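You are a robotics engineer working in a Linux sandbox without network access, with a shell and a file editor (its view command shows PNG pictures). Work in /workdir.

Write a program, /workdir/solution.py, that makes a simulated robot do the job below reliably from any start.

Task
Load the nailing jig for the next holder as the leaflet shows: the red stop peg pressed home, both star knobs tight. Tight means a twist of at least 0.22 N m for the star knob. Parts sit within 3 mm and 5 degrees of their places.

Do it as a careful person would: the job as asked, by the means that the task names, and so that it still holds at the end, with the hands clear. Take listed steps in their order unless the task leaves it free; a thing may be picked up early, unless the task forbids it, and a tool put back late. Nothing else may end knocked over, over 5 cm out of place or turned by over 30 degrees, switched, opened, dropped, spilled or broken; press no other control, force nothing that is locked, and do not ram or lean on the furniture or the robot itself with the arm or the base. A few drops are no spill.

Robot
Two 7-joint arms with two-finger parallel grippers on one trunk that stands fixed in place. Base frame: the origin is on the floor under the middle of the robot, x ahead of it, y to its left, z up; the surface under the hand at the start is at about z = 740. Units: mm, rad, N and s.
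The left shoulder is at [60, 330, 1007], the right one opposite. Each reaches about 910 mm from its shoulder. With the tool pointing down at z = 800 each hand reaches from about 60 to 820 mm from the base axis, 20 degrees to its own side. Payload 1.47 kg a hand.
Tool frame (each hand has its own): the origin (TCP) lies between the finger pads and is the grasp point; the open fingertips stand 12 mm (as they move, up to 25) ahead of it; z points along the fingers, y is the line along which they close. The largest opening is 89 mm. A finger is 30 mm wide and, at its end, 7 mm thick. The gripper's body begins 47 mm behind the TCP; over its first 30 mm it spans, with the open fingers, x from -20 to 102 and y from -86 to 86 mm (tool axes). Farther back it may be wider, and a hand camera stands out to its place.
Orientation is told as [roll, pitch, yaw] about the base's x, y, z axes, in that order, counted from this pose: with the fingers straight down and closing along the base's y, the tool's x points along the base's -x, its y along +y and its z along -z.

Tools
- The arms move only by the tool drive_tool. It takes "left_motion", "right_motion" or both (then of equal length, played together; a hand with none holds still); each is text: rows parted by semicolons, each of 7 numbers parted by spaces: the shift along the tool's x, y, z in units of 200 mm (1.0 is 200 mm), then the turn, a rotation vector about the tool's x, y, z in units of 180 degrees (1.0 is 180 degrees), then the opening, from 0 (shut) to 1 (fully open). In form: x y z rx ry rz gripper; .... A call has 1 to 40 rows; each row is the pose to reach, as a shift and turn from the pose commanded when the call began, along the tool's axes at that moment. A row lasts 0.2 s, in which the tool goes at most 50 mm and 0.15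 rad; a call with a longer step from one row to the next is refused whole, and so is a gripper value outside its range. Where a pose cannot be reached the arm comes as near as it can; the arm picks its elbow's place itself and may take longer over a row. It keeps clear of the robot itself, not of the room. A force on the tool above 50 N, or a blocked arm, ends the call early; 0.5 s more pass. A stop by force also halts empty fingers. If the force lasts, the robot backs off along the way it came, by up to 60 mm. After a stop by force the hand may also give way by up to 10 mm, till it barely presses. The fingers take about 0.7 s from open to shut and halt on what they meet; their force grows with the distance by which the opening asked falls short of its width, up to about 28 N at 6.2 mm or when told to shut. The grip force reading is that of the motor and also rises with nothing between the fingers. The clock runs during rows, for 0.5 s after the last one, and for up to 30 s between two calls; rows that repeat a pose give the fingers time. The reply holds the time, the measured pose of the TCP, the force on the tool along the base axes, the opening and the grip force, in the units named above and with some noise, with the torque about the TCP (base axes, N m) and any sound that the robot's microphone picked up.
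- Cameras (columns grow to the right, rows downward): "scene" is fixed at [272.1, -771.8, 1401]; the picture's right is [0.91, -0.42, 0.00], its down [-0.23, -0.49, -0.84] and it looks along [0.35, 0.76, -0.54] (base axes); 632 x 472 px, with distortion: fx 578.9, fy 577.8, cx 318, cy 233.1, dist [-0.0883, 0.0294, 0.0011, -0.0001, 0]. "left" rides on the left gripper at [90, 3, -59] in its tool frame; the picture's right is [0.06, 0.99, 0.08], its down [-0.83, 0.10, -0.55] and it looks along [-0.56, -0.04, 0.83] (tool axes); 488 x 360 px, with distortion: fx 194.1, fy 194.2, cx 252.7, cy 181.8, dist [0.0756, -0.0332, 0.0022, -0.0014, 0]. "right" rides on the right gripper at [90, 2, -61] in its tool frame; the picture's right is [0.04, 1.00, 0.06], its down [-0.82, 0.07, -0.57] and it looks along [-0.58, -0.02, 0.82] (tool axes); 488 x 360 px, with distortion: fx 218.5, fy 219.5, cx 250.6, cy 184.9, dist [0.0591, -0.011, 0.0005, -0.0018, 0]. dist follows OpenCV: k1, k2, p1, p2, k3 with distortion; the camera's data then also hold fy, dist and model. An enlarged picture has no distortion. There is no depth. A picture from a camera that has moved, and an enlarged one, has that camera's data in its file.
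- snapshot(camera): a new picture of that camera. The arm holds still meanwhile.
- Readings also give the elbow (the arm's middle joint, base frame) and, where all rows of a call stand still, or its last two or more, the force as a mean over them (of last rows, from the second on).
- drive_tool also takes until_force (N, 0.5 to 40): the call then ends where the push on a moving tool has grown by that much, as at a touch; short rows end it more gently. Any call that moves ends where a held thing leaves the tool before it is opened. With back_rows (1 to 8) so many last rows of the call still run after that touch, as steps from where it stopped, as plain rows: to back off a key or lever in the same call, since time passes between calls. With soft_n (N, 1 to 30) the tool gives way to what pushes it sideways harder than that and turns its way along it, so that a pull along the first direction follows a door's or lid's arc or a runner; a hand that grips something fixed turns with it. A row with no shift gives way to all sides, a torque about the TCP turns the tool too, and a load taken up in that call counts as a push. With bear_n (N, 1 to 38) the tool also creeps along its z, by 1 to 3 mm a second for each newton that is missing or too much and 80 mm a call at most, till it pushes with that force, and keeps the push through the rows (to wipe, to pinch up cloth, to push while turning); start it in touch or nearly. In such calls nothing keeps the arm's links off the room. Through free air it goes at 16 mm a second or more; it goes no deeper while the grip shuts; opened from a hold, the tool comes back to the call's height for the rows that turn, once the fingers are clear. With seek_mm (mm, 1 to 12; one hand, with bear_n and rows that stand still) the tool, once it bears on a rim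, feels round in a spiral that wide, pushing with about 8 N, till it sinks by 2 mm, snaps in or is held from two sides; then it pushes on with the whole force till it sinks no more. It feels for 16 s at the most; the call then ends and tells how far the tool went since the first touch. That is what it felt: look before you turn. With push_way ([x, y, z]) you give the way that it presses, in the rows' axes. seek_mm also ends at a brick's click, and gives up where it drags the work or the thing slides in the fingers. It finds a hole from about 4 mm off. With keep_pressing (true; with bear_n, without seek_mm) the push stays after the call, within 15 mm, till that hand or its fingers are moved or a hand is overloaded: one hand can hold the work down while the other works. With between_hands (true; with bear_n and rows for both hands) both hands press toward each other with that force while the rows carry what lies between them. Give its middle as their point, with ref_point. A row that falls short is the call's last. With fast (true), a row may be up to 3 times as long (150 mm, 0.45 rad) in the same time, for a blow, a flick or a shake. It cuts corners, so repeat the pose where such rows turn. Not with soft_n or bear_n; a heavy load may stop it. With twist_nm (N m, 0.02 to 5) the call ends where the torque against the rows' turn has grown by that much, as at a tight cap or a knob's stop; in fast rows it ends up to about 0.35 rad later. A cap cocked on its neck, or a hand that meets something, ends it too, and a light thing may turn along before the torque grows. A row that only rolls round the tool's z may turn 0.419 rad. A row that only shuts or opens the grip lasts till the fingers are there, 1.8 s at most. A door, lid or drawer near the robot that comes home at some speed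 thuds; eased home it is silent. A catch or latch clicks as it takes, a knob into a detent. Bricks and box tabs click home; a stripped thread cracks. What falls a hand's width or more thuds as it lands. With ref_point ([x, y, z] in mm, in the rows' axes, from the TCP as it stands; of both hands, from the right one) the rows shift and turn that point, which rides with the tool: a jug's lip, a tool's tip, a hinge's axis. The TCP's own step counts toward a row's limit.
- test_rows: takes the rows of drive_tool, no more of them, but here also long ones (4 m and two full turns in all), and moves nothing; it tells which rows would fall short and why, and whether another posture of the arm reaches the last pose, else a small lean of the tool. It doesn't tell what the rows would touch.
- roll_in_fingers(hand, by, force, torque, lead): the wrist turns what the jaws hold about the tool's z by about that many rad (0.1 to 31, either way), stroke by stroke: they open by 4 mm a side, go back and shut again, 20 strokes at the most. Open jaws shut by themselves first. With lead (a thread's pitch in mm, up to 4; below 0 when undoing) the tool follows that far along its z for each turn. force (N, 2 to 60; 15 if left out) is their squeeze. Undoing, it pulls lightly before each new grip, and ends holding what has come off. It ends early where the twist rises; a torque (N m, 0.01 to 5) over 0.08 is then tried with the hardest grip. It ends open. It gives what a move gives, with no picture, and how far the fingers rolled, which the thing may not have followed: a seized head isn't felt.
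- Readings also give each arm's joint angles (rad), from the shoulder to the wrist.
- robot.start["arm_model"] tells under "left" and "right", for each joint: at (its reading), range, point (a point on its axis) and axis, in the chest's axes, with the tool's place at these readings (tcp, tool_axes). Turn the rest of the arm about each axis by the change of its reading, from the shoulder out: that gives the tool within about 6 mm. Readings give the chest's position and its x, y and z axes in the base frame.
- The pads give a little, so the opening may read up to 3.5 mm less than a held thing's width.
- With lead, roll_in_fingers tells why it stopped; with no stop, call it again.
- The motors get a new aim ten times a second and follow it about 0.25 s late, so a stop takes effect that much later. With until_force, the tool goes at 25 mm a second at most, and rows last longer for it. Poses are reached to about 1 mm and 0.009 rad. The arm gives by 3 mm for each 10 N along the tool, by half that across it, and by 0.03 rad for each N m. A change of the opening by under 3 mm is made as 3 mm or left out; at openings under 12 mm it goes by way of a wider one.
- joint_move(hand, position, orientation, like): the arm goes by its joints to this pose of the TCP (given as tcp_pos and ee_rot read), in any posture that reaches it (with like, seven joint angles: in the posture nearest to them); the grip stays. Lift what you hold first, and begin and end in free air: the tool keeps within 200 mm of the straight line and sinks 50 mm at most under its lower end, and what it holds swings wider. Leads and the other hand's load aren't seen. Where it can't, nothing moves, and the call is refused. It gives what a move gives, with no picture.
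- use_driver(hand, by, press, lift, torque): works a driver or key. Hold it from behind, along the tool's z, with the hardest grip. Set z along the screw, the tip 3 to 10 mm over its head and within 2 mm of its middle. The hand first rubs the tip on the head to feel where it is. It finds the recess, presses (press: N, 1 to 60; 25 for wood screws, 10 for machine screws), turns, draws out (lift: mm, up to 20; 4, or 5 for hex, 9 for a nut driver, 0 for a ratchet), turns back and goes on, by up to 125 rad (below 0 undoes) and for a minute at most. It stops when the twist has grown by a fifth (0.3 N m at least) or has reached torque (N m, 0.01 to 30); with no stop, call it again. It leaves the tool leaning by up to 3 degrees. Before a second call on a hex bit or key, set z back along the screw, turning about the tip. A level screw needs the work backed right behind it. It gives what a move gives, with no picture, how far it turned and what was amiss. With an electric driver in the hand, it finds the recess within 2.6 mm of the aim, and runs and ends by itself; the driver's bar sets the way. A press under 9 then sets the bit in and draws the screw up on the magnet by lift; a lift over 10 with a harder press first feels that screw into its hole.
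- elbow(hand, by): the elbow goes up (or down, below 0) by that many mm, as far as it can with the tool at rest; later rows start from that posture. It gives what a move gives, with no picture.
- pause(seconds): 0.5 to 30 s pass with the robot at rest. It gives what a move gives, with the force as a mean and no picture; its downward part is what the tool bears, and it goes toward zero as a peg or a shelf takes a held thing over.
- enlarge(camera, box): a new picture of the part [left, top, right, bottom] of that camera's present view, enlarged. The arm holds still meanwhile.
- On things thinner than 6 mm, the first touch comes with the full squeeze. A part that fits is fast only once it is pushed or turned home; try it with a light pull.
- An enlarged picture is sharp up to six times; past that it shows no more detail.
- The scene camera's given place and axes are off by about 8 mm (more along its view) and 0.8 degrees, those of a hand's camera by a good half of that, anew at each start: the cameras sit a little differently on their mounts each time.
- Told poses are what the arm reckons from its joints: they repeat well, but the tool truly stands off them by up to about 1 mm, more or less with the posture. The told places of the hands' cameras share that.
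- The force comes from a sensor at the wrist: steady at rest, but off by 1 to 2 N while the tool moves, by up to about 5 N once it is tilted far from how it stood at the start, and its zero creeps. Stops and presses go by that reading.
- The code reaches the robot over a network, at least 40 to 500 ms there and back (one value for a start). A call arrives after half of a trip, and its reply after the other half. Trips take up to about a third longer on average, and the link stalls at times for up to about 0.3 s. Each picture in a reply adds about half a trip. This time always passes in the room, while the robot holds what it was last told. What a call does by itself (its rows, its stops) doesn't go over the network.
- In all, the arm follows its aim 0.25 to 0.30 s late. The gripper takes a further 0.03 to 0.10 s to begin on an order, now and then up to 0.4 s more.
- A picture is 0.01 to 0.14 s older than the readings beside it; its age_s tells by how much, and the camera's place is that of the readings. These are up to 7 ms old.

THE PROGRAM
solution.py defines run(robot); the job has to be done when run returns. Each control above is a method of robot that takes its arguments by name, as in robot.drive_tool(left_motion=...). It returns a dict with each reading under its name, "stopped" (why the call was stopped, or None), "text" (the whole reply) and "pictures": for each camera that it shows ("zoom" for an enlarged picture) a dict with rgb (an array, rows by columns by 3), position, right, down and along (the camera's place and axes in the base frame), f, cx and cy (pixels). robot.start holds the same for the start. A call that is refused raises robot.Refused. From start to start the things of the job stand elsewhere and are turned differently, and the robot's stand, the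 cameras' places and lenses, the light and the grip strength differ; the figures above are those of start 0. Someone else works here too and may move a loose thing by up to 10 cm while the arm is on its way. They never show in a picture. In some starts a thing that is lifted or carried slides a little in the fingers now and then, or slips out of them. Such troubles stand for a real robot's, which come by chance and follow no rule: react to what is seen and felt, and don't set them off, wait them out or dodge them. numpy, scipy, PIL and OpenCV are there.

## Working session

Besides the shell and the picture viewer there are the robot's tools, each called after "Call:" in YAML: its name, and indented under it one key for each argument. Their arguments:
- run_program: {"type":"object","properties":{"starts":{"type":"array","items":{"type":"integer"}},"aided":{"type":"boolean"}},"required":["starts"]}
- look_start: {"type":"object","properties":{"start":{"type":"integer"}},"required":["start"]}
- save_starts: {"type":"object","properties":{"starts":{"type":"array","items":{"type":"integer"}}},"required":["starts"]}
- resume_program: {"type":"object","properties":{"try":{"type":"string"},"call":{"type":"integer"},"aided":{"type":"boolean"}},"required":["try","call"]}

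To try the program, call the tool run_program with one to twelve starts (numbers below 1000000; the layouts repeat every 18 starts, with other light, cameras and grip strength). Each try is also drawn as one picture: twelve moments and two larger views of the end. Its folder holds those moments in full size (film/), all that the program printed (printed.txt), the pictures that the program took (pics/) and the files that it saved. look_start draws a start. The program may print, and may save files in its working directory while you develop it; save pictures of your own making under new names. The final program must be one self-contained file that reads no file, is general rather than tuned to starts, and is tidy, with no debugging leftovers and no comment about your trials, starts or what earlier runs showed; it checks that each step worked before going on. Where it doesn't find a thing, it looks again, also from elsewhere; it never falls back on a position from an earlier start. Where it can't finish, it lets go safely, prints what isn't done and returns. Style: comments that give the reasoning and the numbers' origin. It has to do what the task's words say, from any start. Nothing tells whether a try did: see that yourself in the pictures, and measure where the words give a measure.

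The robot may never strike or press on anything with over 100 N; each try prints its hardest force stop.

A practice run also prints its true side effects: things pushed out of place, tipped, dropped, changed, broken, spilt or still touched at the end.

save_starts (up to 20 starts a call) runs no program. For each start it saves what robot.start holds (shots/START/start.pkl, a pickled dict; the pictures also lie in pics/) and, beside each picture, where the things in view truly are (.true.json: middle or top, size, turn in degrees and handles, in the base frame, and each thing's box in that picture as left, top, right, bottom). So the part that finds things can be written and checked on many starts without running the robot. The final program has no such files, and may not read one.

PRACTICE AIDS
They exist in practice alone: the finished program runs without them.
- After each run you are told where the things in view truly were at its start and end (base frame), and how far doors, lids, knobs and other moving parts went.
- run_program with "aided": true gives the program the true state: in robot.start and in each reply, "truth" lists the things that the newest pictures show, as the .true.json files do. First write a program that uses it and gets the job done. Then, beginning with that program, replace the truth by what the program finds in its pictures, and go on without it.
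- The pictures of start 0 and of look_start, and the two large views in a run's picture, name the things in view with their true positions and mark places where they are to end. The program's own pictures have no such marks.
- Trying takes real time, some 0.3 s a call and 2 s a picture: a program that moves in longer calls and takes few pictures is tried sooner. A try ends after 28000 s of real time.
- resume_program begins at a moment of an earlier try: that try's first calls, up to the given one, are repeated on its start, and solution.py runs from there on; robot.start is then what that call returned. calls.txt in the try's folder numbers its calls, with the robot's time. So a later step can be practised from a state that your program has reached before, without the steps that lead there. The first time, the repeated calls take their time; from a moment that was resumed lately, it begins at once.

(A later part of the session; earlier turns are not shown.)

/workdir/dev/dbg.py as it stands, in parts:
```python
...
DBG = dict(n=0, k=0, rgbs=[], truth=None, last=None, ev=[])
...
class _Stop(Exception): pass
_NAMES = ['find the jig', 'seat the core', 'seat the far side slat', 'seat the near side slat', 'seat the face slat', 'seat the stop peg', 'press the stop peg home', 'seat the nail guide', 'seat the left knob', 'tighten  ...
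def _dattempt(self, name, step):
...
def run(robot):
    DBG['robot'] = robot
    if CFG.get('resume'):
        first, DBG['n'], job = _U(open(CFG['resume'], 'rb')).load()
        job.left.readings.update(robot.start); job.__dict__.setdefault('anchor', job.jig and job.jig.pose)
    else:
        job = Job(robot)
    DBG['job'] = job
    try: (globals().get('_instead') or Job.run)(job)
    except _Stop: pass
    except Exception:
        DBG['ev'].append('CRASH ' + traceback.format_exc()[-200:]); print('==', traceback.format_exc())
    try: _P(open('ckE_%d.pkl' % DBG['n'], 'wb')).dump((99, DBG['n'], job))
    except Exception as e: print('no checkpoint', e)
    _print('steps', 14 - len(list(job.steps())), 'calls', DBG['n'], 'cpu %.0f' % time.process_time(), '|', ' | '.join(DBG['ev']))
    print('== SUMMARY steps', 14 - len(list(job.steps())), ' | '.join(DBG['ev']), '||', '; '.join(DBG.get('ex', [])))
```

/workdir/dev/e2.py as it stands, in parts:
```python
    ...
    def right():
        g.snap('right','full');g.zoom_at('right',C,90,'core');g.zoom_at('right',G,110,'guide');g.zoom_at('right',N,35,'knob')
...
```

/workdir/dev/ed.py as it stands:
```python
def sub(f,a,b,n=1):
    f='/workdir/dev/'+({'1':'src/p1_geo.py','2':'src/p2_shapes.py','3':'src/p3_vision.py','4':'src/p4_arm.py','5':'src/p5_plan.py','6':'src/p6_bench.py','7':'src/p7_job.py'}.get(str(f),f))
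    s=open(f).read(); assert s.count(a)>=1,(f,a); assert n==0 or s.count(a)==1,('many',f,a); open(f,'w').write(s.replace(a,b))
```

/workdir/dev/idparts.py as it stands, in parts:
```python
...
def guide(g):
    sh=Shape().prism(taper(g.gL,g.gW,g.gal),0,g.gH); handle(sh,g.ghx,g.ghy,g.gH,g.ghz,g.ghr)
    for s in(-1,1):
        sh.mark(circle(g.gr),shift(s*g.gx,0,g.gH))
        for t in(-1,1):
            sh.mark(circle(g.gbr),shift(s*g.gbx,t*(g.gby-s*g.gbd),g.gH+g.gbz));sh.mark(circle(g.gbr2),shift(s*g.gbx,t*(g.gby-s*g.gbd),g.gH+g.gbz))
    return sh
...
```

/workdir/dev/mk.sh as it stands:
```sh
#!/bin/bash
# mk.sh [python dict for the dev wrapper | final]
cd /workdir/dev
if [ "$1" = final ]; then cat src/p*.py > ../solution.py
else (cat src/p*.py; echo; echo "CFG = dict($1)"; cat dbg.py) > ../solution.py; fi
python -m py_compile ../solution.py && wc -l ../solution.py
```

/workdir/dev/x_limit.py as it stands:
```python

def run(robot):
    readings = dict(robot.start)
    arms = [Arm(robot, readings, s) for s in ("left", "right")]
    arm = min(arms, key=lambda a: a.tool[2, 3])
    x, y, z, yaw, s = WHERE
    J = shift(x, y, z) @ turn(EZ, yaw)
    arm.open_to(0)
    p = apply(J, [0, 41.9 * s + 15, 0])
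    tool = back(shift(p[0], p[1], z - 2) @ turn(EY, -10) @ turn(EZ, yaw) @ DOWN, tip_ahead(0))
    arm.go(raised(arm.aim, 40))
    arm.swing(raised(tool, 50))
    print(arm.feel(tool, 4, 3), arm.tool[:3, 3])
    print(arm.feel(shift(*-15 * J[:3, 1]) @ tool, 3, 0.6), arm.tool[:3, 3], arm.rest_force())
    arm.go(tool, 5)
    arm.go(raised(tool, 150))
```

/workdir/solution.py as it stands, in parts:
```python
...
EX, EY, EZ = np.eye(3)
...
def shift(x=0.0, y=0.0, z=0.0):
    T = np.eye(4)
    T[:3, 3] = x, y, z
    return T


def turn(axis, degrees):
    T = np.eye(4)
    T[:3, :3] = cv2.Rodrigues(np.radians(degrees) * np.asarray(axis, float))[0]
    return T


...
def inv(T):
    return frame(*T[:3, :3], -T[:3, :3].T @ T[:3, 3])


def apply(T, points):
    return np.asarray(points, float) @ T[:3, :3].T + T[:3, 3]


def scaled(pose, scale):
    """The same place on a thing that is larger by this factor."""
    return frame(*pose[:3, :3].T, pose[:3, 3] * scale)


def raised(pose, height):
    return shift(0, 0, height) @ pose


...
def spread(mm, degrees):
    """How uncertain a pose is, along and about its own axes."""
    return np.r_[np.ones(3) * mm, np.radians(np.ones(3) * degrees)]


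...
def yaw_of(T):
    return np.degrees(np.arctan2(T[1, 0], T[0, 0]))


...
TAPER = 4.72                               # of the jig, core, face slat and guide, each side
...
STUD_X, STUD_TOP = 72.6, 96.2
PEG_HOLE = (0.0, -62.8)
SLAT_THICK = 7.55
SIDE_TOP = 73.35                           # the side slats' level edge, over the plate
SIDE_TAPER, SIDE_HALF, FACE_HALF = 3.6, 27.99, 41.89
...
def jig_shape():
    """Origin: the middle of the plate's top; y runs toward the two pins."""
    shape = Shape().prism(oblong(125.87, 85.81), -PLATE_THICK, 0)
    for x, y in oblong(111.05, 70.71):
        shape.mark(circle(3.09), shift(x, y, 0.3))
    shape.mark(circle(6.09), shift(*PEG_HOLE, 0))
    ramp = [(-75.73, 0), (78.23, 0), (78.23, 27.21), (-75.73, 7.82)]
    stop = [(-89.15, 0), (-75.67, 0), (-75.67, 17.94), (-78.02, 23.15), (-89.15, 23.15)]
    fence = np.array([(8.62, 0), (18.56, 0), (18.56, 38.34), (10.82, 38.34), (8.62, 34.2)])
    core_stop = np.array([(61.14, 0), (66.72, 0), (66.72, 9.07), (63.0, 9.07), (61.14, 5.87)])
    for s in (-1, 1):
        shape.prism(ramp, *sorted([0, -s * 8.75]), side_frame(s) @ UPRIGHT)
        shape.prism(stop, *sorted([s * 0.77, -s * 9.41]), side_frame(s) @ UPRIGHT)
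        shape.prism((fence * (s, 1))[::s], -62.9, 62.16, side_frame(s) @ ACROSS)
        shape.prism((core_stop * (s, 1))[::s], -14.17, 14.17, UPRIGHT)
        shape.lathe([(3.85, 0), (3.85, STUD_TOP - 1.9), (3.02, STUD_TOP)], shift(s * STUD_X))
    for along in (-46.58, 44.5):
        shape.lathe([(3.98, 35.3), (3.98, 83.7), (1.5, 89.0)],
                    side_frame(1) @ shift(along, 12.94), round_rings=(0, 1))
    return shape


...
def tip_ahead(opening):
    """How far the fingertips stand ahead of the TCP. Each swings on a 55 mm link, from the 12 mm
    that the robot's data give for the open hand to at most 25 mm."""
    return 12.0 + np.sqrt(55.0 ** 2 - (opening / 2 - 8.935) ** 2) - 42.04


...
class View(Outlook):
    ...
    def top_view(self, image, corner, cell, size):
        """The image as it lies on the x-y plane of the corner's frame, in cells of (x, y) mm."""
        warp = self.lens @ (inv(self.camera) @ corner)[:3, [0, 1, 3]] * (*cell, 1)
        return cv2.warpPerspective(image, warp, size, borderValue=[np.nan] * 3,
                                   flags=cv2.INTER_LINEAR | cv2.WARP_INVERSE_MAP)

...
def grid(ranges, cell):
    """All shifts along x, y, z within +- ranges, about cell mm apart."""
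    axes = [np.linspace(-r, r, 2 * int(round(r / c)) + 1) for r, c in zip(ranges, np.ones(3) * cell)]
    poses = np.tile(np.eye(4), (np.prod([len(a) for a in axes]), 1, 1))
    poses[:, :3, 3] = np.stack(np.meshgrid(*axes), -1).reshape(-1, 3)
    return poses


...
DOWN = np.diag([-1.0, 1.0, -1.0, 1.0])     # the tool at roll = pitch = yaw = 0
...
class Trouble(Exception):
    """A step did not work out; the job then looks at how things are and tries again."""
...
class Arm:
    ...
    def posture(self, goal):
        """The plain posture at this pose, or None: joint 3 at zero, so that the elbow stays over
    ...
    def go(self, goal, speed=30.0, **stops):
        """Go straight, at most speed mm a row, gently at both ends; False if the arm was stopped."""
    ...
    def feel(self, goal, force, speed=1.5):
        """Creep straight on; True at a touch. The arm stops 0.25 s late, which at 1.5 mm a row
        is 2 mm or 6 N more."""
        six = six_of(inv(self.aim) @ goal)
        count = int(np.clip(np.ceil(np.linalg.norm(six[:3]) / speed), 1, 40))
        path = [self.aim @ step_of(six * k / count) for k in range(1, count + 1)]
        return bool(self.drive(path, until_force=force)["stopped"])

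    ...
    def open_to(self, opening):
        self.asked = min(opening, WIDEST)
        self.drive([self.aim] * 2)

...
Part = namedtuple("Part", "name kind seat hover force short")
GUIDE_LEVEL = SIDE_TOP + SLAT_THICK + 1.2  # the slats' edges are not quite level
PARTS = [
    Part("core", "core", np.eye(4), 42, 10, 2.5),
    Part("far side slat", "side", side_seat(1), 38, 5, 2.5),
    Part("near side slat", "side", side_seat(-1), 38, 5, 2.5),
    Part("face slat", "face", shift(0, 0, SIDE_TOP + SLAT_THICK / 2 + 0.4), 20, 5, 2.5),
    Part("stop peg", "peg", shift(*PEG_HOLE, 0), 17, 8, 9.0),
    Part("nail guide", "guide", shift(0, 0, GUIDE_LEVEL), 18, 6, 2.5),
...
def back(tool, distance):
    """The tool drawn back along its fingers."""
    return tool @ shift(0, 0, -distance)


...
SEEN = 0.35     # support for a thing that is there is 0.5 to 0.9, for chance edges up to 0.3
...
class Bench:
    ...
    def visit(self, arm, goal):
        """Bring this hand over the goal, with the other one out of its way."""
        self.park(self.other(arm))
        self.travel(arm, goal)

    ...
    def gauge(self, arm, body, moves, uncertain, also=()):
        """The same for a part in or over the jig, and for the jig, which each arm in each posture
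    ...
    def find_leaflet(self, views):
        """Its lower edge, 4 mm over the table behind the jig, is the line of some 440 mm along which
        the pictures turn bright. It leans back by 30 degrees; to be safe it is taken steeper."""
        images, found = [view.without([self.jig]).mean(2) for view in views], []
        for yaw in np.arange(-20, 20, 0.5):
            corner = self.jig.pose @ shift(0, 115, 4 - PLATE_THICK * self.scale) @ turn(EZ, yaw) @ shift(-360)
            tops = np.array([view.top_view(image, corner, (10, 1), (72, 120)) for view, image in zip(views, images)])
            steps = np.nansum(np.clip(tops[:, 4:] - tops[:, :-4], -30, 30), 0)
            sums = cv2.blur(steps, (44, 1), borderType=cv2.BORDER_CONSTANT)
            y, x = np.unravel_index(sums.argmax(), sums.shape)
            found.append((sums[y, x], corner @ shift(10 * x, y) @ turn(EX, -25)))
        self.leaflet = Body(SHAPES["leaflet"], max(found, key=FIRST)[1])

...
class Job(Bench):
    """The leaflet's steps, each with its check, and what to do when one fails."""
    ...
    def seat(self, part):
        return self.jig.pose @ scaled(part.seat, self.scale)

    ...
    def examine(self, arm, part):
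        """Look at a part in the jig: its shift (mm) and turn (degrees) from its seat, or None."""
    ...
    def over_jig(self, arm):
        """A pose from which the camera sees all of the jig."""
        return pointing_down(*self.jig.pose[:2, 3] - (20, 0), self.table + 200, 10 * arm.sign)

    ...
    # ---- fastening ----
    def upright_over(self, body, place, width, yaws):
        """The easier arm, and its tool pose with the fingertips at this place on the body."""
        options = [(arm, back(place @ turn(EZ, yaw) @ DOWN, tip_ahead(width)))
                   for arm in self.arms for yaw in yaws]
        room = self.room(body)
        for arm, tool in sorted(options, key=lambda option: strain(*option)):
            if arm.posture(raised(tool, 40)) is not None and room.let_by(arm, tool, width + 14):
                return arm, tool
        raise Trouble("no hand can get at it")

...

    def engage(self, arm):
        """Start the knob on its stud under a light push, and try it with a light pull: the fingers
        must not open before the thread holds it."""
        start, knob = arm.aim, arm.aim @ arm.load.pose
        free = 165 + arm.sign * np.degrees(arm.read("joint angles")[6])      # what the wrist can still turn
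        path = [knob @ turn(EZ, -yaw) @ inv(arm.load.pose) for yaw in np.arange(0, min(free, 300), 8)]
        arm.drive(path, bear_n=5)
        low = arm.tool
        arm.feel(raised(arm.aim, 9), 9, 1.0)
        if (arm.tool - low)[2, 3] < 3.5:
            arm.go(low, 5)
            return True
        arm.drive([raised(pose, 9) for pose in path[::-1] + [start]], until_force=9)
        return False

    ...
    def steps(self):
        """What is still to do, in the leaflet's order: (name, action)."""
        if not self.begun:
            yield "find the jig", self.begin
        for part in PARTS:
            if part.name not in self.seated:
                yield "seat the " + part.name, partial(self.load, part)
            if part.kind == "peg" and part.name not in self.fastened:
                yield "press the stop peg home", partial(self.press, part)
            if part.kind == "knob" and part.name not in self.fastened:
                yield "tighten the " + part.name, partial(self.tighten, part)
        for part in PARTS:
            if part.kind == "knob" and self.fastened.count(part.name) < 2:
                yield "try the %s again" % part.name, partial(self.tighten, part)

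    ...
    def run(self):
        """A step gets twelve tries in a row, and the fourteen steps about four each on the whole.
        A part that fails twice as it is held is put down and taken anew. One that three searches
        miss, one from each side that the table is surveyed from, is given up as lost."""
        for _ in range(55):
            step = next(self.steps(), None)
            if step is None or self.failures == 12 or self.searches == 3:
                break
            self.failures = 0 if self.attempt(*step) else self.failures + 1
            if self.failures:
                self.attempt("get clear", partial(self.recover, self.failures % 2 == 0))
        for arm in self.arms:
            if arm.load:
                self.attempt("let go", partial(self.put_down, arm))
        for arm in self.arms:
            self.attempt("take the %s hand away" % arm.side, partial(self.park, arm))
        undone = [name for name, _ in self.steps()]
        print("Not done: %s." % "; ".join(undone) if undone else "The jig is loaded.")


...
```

Call:
resume_program:
  try: "056_start177"
  call: 255

```text
start 177: the program ran to its end; ended at 470 s after 10 calls; force stops 0; side effects: none; picture: runs/064_start177/film.png
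truly, at the start (base frame, mm): side slat middle [682.0, 247.0, 778.0], turned -111.0 degrees; side slat middle [604.0, 278.0, 778.0], turned -111.0 degrees; tapered core middle [526.0, -290.0, 776.0], turned -93.0 degrees; face slat middle [642.0, 261.0, 795.0], turned -111.0 degrees; nail guide middle [703.0, -281.0, 762.0], turned -59.0 degrees; stop peg middle [482.0, 89.0, 802.0], turned 84.0 degrees; star knob middle [500.0, -30.0, 757.0], turned -133.0 degrees; star knob middle [483.0, -99.0, 757.0], turned -98.0 degrees; peg block middle [482.0, 89.0, 759.0], turned -103.0 degrees; slat stand middle [642.0, 262.0, 760.0], turned -111.0 degrees
truly, at the end (base frame, mm): side slat middle [707.0, -33.0, 804.0], turned -97.0 degrees; side slat middle [637.0, -29.0, 804.0], turned -88.0 degrees; tapered core middle [672.0, -31.0, 793.0], turned -93.0 degrees; face slat middle [667.0, -31.0, 838.0], turned -92.0 degrees; nail guide middle [703.0, -281.0, 762.0], turned -59.0 degrees; stop peg middle [612.0, -29.0, 799.0], turned 82.0 degrees; star knob middle [500.0, -30.0, 757.0], turned -133.0 degrees; star knob middle [483.0, -99.0, 757.0], turned -98.0 degrees; leaflet middle [944.0, 20.0, 892.0], turned -99.0 degrees; peg block middle [482.0, 89.0, 759.0], turned -103.0 degrees; slat stand middle [642.0, 262.0, 760.0], turned -111.0 degrees
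False [721.3 -34.  859.8]
True [715.9 -33.5 859.6] [0.5 0.8 0.6]
```

```bash
cd /workdir; (cat dev/final_v14.py dev/x_limit.py; echo "WHERE=(663,-69,842,-96,1.018)") > solution.py
```

```text
(no output)
```

Call:
resume_program:
  try: "056_start175"
  call: 276

```text
start 175: the program ran to its end; ended at 597 s after 10 calls; force stops 0; side effects: none; picture: runs/065_start175/film.png
truly, at the start (base frame, mm): side slat middle [644.0, 223.0, 777.0], turned -68.0 degrees; side slat middle [688.0, 240.0, 777.0], turned 112.0 degrees; tapered core middle [469.0, -276.0, 774.0], turned -111.0 degrees; face slat middle [602.0, 206.0, 795.0], turned 112.0 degrees; nail guide middle [671.0, -345.0, 759.0], turned -98.0 degrees; stop peg middle [508.0, 59.0, 803.0], turned -37.0 degrees; star knob middle [502.0, -56.0, 753.0], turned -105.0 degrees; star knob middle [467.0, -168.0, 753.0], turned -108.0 degrees; peg block middle [508.0, 59.0, 756.0], turned -96.0 degrees; slat stand middle [645.0, 223.0, 757.0], turned -68.0 degrees
truly, at the end (base frame, mm): side slat middle [702.0, -73.0, 805.0], turned -101.0 degrees; side slat middle [624.0, -64.0, 805.0], turned -92.0 degrees; tapered core middle [663.0, -69.0, 793.0], turned -96.0 degrees; face slat middle [658.0, -68.0, 842.0], turned -97.0 degrees; nail guide middle [671.0, -345.0, 759.0], turned -98.0 degrees; stop peg middle [597.0, -61.0, 799.0], turned -42.0 degrees; star knob middle [502.0, -56.0, 753.0], turned -105.0 degrees; star knob middle [467.0, -168.0, 753.0], turned -108.0 degrees; leaflet middle [894.0, -57.0, 870.0], turned -89.0 degrees; peg block middle [508.0, 59.0, 756.0], turned -96.0 degrees; slat stand middle [644.0, 222.0, 757.0], turned -68.0 degrees
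False [716.5 -75.1 864.1]
True [709.7 -74.4 864.4] [ 1.2 -0.2  1.2]
```

```bash
cd /workdir; cp dev/final_v14.py solution.py
```

```text
(no output)
```

```bash
cd /workdir/dev; sed -n 135,170p src/p2_shapes.py; sed -n 112,145p src/p5_plan.py; sed -n 283,335p src/p5_plan.py; sed -n 56,90p src/p1_geo.py; cat ed.py
```

```text
def tip_ahead(opening):
    """How far the fingertips stand ahead of the TCP. Each swings on a 55 mm link, from the 12 mm
    that the robot's data give for the open hand to at most 25 mm."""
    return 12.0 + np.sqrt(55.0 ** 2 - (opening / 2 - 8.935) ** 2) - 42.04


@lru_cache(maxsize=200)
def finger_shape(opening):
    """Pad, plate and rib of both fingers, in the tool frame."""
    def blade(width, end, radius):
        arc = np.radians([0, 30, 60, 90])
        corner = np.c_[width - radius * (1 - np.cos(arc)), end - radius * (1 - np.sin(arc))]
        return np.r_[[(-width, -44), (width, -44)], corner, corner[::-1] * (-1, 1)]
    shape = Shape()
    for half_turn in (0, 180):
        place = turn(EZ, half_turn) @ shift(0, -opening / 2, tip_ahead(opening)) @ UPRIGHT
        for outline, inner, outer in ((blade(14.57, -1.09, 2.7), 0, 1.97),
                                      (blade(15.89, 0, 3.6), 1.97, 6.88),
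                                      (blade(7.93, -8.4, 4.75), 6.88, 10.76)):
            shape.prism(outline, inner, outer, place, smooth=range(2, 10))
    return shape


@lru_cache(maxsize=200)
def hand_shape(opening):
    """Roughly the knuckles, the palm, the wrist and the box on its back."""
    root, half = tip_ahead(opening) - 38.0, opening / 2
    shape = Shape()
    for half_turn in (0, 180):
        knuckle = [(half, root), (half + 16, root), (half + 38, root - 24), (62, -80), (0, -80)]
        shape.prism(knuckle[::-1], -18, 18, turn(EZ, half_turn) @ ACROSS)
    shape.prism(oblong(20, 36), -76, -47).prism(oblong(40, 56), -250, -76)
    return shape.prism(oblong(11, 24), -140, -85, shift(-50))


def camera_shape(x, y, z):
    roll = wrap(yaw_of(tool @ DOWN) - np.degrees(np.arctan2(y, x)) + 45)
    tilt = tilt_of(tool) / 22
    return tilt + tilt ** 2 + max(0.0, np.hypot(x, y) - 600) / 70 + abs(roll) / 180


def on_table(jig, points):
    """The table's front edge runs 245 mm before the jig's middle."""
    return apply(inv(jig.pose), points)[..., 1].min() > -220


def lane(body, ahead):
    """The points of the body's surface in a strip through its middle."""
    points = body.surface(1.5)
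    return points[np.abs(np.cross(points - points.mean(0), ahead)[:, 2]) < 3]


class Obstacles:
    """Points, and planes as poses whose z points into the free side."""

    def __init__(self, points, planes=()):
        self.tree, self.planes = cKDTree(points, balanced_tree=False), planes

    def miss(self, points, gap):
        """Whether all these points keep this far off."""
        if any(((points - plane[:3, 3]) @ plane[:3, 2]).min() < gap - 0.5 for plane in self.planes):
            return False
        near = points[np.all((points > self.tree.mins - gap) & (points < self.tree.maxes + gap), axis=1)]
        return not len(near) or self.tree.query(near, distance_upper_bound=gap)[0].min() >= gap

    def let_by(self, arm, tool, opening, gaps=(1.5, 5.0)):
        """The fingers' shape is known well, that of the rest of the hand only roughly."""
        return all(self.miss(apply(tool, points), gap) for points, gap in zip(arm.outline(opening), gaps))


    def tracks(self, body):
        """The ways along which the part has room to slide, in steps of 15 mm, the shortest first."""
        axes = 15 * turn(EZ, yaw_of(body.pose))[:3, :2]
        steps = sorted(product((-1, 0, 1), repeat=2), key=np.linalg.norm)
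        tracks, tried = [[(0, 0)]], {(0, 0)}
        for track in tracks:
            for cell in map(tuple, np.add(track[-1], steps)):
                if cell not in tried and self.has_room(body, axes @ cell):
                    tracks.append(track + [cell])
                    yield tracks[-1] @ axes.T
                tried.add(cell)

    def stroke(self, hands, track, dragging):
        """The easiest of these hands (arm, pose) that can follow the track with shut fingers."""
        for arm, start in sorted(hands, key=lambda hand: strain(*hand) + hand[1][2, 3] * (not dragging)):
            path = [shift(*move + height * EZ) @ start for height in (0, 60, 30) for move in track]
            if all(self.room.let_by(arm, pose, 0) for pose in path) and arm.follows(path):
                return Stroke(arm, start, track, dragging)
        return None

    def push(self, body, ahead, distance):
        """With the fingertips some 4 mm behind the part, and 8 mm to spare."""
        points, hands = lane(body, ahead), []
        rear = points[points @ ahead < (points @ ahead).min() + 7]
        for arm, depth, yaw in product(self.arms, (5.5, 3), yaw_of(body.pose) + np.arange(0, 360, 30)):
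            tool = back(pointing_down(*rear.mean(0)[:2], rear[:, 2].max() - depth, yaw), tip_ahead(0))
            starts = (shift(*-ahead * distance) @ tool for distance in range(12, 40, 2))
            hands += islice(((arm, start) for start in starts
                             if self.own.let_by(arm, inv(body.pose) @ start, 0, (2.5, 5))), 1)
        return self.stroke(hands, np.linspace(0, (distance + 12) * ahead, 5), False)

    def drag(self, body, track):
        """With the fingertips on top of the part; a hand that leans reaches further."""
        along, hands = turn(EZ, yaw_of(body.pose))[:3, 0], []
        points = lane(body, along)
        for station in np.percentile(points @ along, (50, 20, 80)):
            patch = points[np.abs(points @ along - station) < 4]
            spot = np.r_[patch.mean(0)[:2], patch[:, 2].max()]
            hands += [(arm, back(shift(*spot) @ turn(unit(np.cross(spot - arm.shoulder, EZ)), lean)
                                 @ pointing_down(0, 0, 0, yaw), tip_ahead(0)))
                      for arm, lean, yaw in product(self.arms, (0, 12, 24, 36), range(0, 360, 15))]
        return self.stroke(hands, track, True)

    def shoving(self, body):
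        """The shortest stroke that frees a part which is hemmed in or out of reach. One that lies
        flat is best dragged, as it then keeps its turn and can go round corners; others are pushed."""
        sides = [turn(EZ, yaw_of(body.pose) + bearing)[:3, 0] for bearing in (90, 270, 0, 180)]
        pushes = (self.push(body, ahead, distance) for distance in (15, 30, 45, 62) for ahead in sides
                  if all(self.has_room(body, step * ahead) for step in np.linspace(distance, 5, 5))
                  and self.freed(body, distance * ahead))
        drags = (self.drag(body, track) for track in islice(self.tracks(body), 120) if self.freed(body, track[-1]))
        strokes = chain(pushes, drags) if differ(body.pose, levelled(body.pose), 1, 6) else chain(drags, pushes)
        return next(filter(None, strokes), None)


def scaled(pose, scale):
    """The same place on a thing that is larger by this factor."""
    return frame(*pose[:3, :3].T, pose[:3, 3] * scale)


def raised(pose, height):
    return shift(0, 0, height) @ pose


def unit(v):
    return v / np.maximum(np.linalg.norm(v, axis=-1, keepdims=True), 1e-12)


def step_of(six):
    """The pose of a shift (mm) and a rotation vector (rad)."""
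    return shift(*six[:3]) @ turn(six[3:6], np.degrees(1.0))


def six_of(T):
    """The reverse of step_of."""
    return np.r_[T[:3, 3], Rotation.from_matrix(T[:3, :3]).as_rotvec()]


def spread(mm, degrees):
    """How uncertain a pose is, along and about its own axes."""
    return np.r_[np.ones(3) * mm, np.radians(np.ones(3) * degrees)]


def differ(a, b, mm, degrees):
    """Whether two poses are further apart than this along or about any axis."""
    return bool(np.any(np.abs(six_of(inv(a) @ b)) > spread(mm, degrees)))


def sub(f,a,b,n=1):
    f='/workdir/dev/'+({'1':'src/p1_geo.py','2':'src/p2_shapes.py','3':'src/p3_vision.py','4':'src/p4_arm.py','5':'src/p5_plan.py','6':'src/p6_bench.py','7':'src/p7_job.py'}.get(str(f),f))
    s=open(f).read(); assert s.count(a)>=1,(f,a); assert n==0 or s.count(a)==1,('many',f,a); open(f,'w').write(s.replace(a,b))
```

```bash
cd /workdir/dev; python - <<'EOF'
from ed import sub
sub(7,'''    def upright_over(self, body, place, width, yaws):
        """The easier arm, and its tool pose with the fingertips at this place on the body."""
        options = [(arm, back(place @ turn(EZ, yaw) @ DOWN, tip_ahead(width)))
                   for arm in self.arms for yaw in yaws]
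''','''    def upright_over(self, body, place, width, yaws, arms=()):
        """The easier arm, and its tool pose with the fingertips at this place on the body."""
        options = [(arm, back(place @ turn(EZ, yaw) @ DOWN, tip_ahead(width)))
                   for arm in arms or self.arms for yaw in yaws]
''')
sub(7,'''    def engage(self, arm):
''','''    def nudge(self, arm, part, x):
        """Push the face slat's near edge with the side of the shut fingers, which is 16 mm from their
        middle; True if it comes up against something firm about where its seat is."""
        edge = self.seat(part) @ scaled(shift(0, -FACE_HALF, -SLAT_THICK / 2) @ turn(EZ, TAPER), self.scale)
        _, start = self.upright_over(self.seated[part.name], edge @ shift(x, -16 - 10), 0, (90, 270), [arm])
        ahead, firm = edge[:3, 1], False
        self.visit(arm, raised(start, 35))
        arm.open_to(0)
        if arm.go(raised(start, 20), 10, until_force=3) and not arm.feel(start, 3):
            firm = arm.feel(shift(*14 * ahead) @ start, 4, 0.6) and (arm.tool - start)[:3, 3] @ ahead > 9
            arm.go(start, 5)
        arm.go(raised(start, 40))
        arm.open_to(60)
        return firm

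    def align(self, part):
        """As the guide comes down it may squeeze the face slat toward the peg, which leans aside for
        it; lengthwise the studs hold it. Only its near edge then shows, from the robot's side. If that
        juts out by over half of the 3 mm allowed, push it back opposite each of the two pins."""
        arm, body = self.right, self.seated[part.name]
        self.visit(arm, self.over_jig(arm))
        seen = self.gauge(arm, body, grid((0, 6, 0), 0.6), spread([0.5, 2, 0.3], [0.2, 0.2, 1.5]))
        if seen < SEEN or (inv(self.seat(part)) @ body.pose)[1, 3] < -1.6:
            if not all([self.nudge(arm, part, x * self.scale) for x in PINS]):
                raise Trouble("it does not come up against the pins")
        self.fastened.append("nail guide")

    def engage(self, arm):
''')
sub(7,'''            if part.kind == "knob" and part.name not in self.fastened:
''','''            if part.kind == "guide" and part.name not in self.fastened:
                yield "align the face slat under the guide", partial(self.align, FACE)
            if part.kind == "knob" and part.name not in self.fastened:
''')
sub(7,'the fourteen steps about four each','the fifteen steps about four each')
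sub(7,'for _ in range(55):','for _ in range(60):')
sub(5,'''PARTS = [
''','''FACE = Part("face slat", "face", shift(0, 0, SIDE_TOP + SLAT_THICK / 2 + 0.4), 20, 5, 2.5)
PARTS = [
''')
sub(5,'''    Part("face slat", "face", shift(0, 0, SIDE_TOP + SLAT_THICK / 2 + 0.4), 20, 5, 2.5),
''','''    FACE,
''')
sub(2,'''PEG_HOLE = (0.0, -62.8)
''','''PEG_HOLE = (0.0, -62.8)
PINS = (-46.58, 44.5)                      # along the far fence
''')
sub(2,'for along in (-46.58, 44.5):','for along in PINS:')
sub(6,'''            tops = np.array([view.top_view(image, corner, (10, 1), (72, 120)) for view, image in zip(views, images)])
''','''            tops = np.array([view.top_view(image, corner, (10, 1), (72, 120))
                             for view, image in zip(views, images)])
''')
# the step takes the guide as its part, like the other fastening steps
sub(7,'def nudge(self, arm, part, x):','def nudge(self, arm, x):')
sub(7,'edge = self.seat(part) @ scaled(shift(0, -FACE_HALF','edge = self.seat(FACE) @ scaled(shift(0, -FACE_HALF')
sub(7,'self.upright_over(self.seated[part.name], edge','self.upright_over(self.seated[FACE.name], edge')
sub(7,'def align(self, part):','def align(self, guide):')
sub(7,'arm, body = self.right, self.seated[part.name]','arm, body = self.right, self.seated[FACE.name]')
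sub(7,'(inv(self.seat(part)) @ body.pose)[1, 3] < -1.6','(inv(self.seat(FACE)) @ body.pose)[1, 3] < -1.6')
sub(7,'self.nudge(arm, part, x * self.scale)','self.nudge(arm, x * self.scale)')
sub(7,'self.fastened.append("nail guide")','self.fastened.append(guide.name)')
sub(7,'partial(self.align, FACE)','partial(self.align, part)')
sub('dbg.py',"'seat the nail guide', 'seat the left knob'","'seat the nail guide', 'align the face slat under the guide', 'seat the left knob'")
sub('dbg.py',"14 - len","15 - len",0)
sub('dbg.py',"    return s\nJob.gauge = _dgauge","""    if DBG['who'] == 'align':
        o = inv(self.seat(FACE)) @ body.pose
        DBG['ev'].append('ALIGN %.2f %s yaw %.1f' % (s, o[:3, 3].round(1), yaw_of(o)))
    return s
_nudge = Job.nudge
def _dnudge(self, arm, x):
    r = _nudge(self, arm, x); DBG['ev'].append('nudge %s' % r); return r
Job.nudge = _dnudge
Job.gauge = _dgauge""")
EOF
cat > x_shift.py <<'EOF'
_load = Job.load; _sh = []
def _dload(self, part):
    if part.kind == 'guide' and not _sh:
        _sh.append(1)
        d = [0, 2.2, 3.5][int(abs(self.right.lens['f']) * 10) % 3]
        DBG['ev'].append('SHIFT %.1f' % d)
        if d:
            arm = min(self.arms, key=lambda a: a.tool[2, 3]); J = self.seat(FACE)
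            p = apply(J, [0, 41.9 * self.scale + 15, -2])
            tools = [back(shift(*p) @ turn(EY, -10) @ turn(EZ, yaw_of(J) - TAPER + k) @ DOWN, tip_ahead(0)) for k in (0, 180)]
            tool = next(t for t in tools if arm.posture(raised(t, 50)) is not None)
            arm.open_to(0); self.visit(arm, raised(tool, 50)); arm.go(raised(tool, 30)); arm.feel(tool, 4, 3)
            arm.feel(shift(*-(8 + d) * J[:3, 1]) @ tool, 4, 0.6)
            arm.go(tool, 5); arm.go(raised(tool, 45)); arm.open_to(60)
            b = self.seated[FACE.name]; old = inv(self.jig.pose) @ b.pose
            self.visit(arm, self.over_jig(arm))
            r = self.examine(arm, FACE); DBG['ev'].append('now %s' % (r and r[0].round(1)))
            b.pose = self.jig.pose @ old
    return _load(self, part)
Job.load = _dload
EOF
./mk.sh "until=9, extra=open('/workdir/dev/x_shift.py').read()"; grep -n "^CFG" ../solution.py; grep -n "extra" ../runs/046_start85/solution.py | cut -c1-200 | head -3
```

```text
2351 ../solution.py
2188:CFG = dict(until=9, extra=open('/workdir/dev/x_shift.py').read())
1196:        # Two arms disagree by up to 3 mm, and the part may slide: a narrow gap costs extra.
1197:        options = [(cost + extra + (angle(held.tool[:3, 2], grip.tool[:3, 2]) / 70) ** 2, gap, grip)
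1198:                   for cost, grip in self.last_grips(taker) for extra, gap in ((0, 16.0), (5, 4.0))]
```

```bash
cd /workdir/dev; ./mk.sh "until=9, extra=r\"\"\"$(cat x_shift.py)\"\"\""
```

```text
2370 ../solution.py
```

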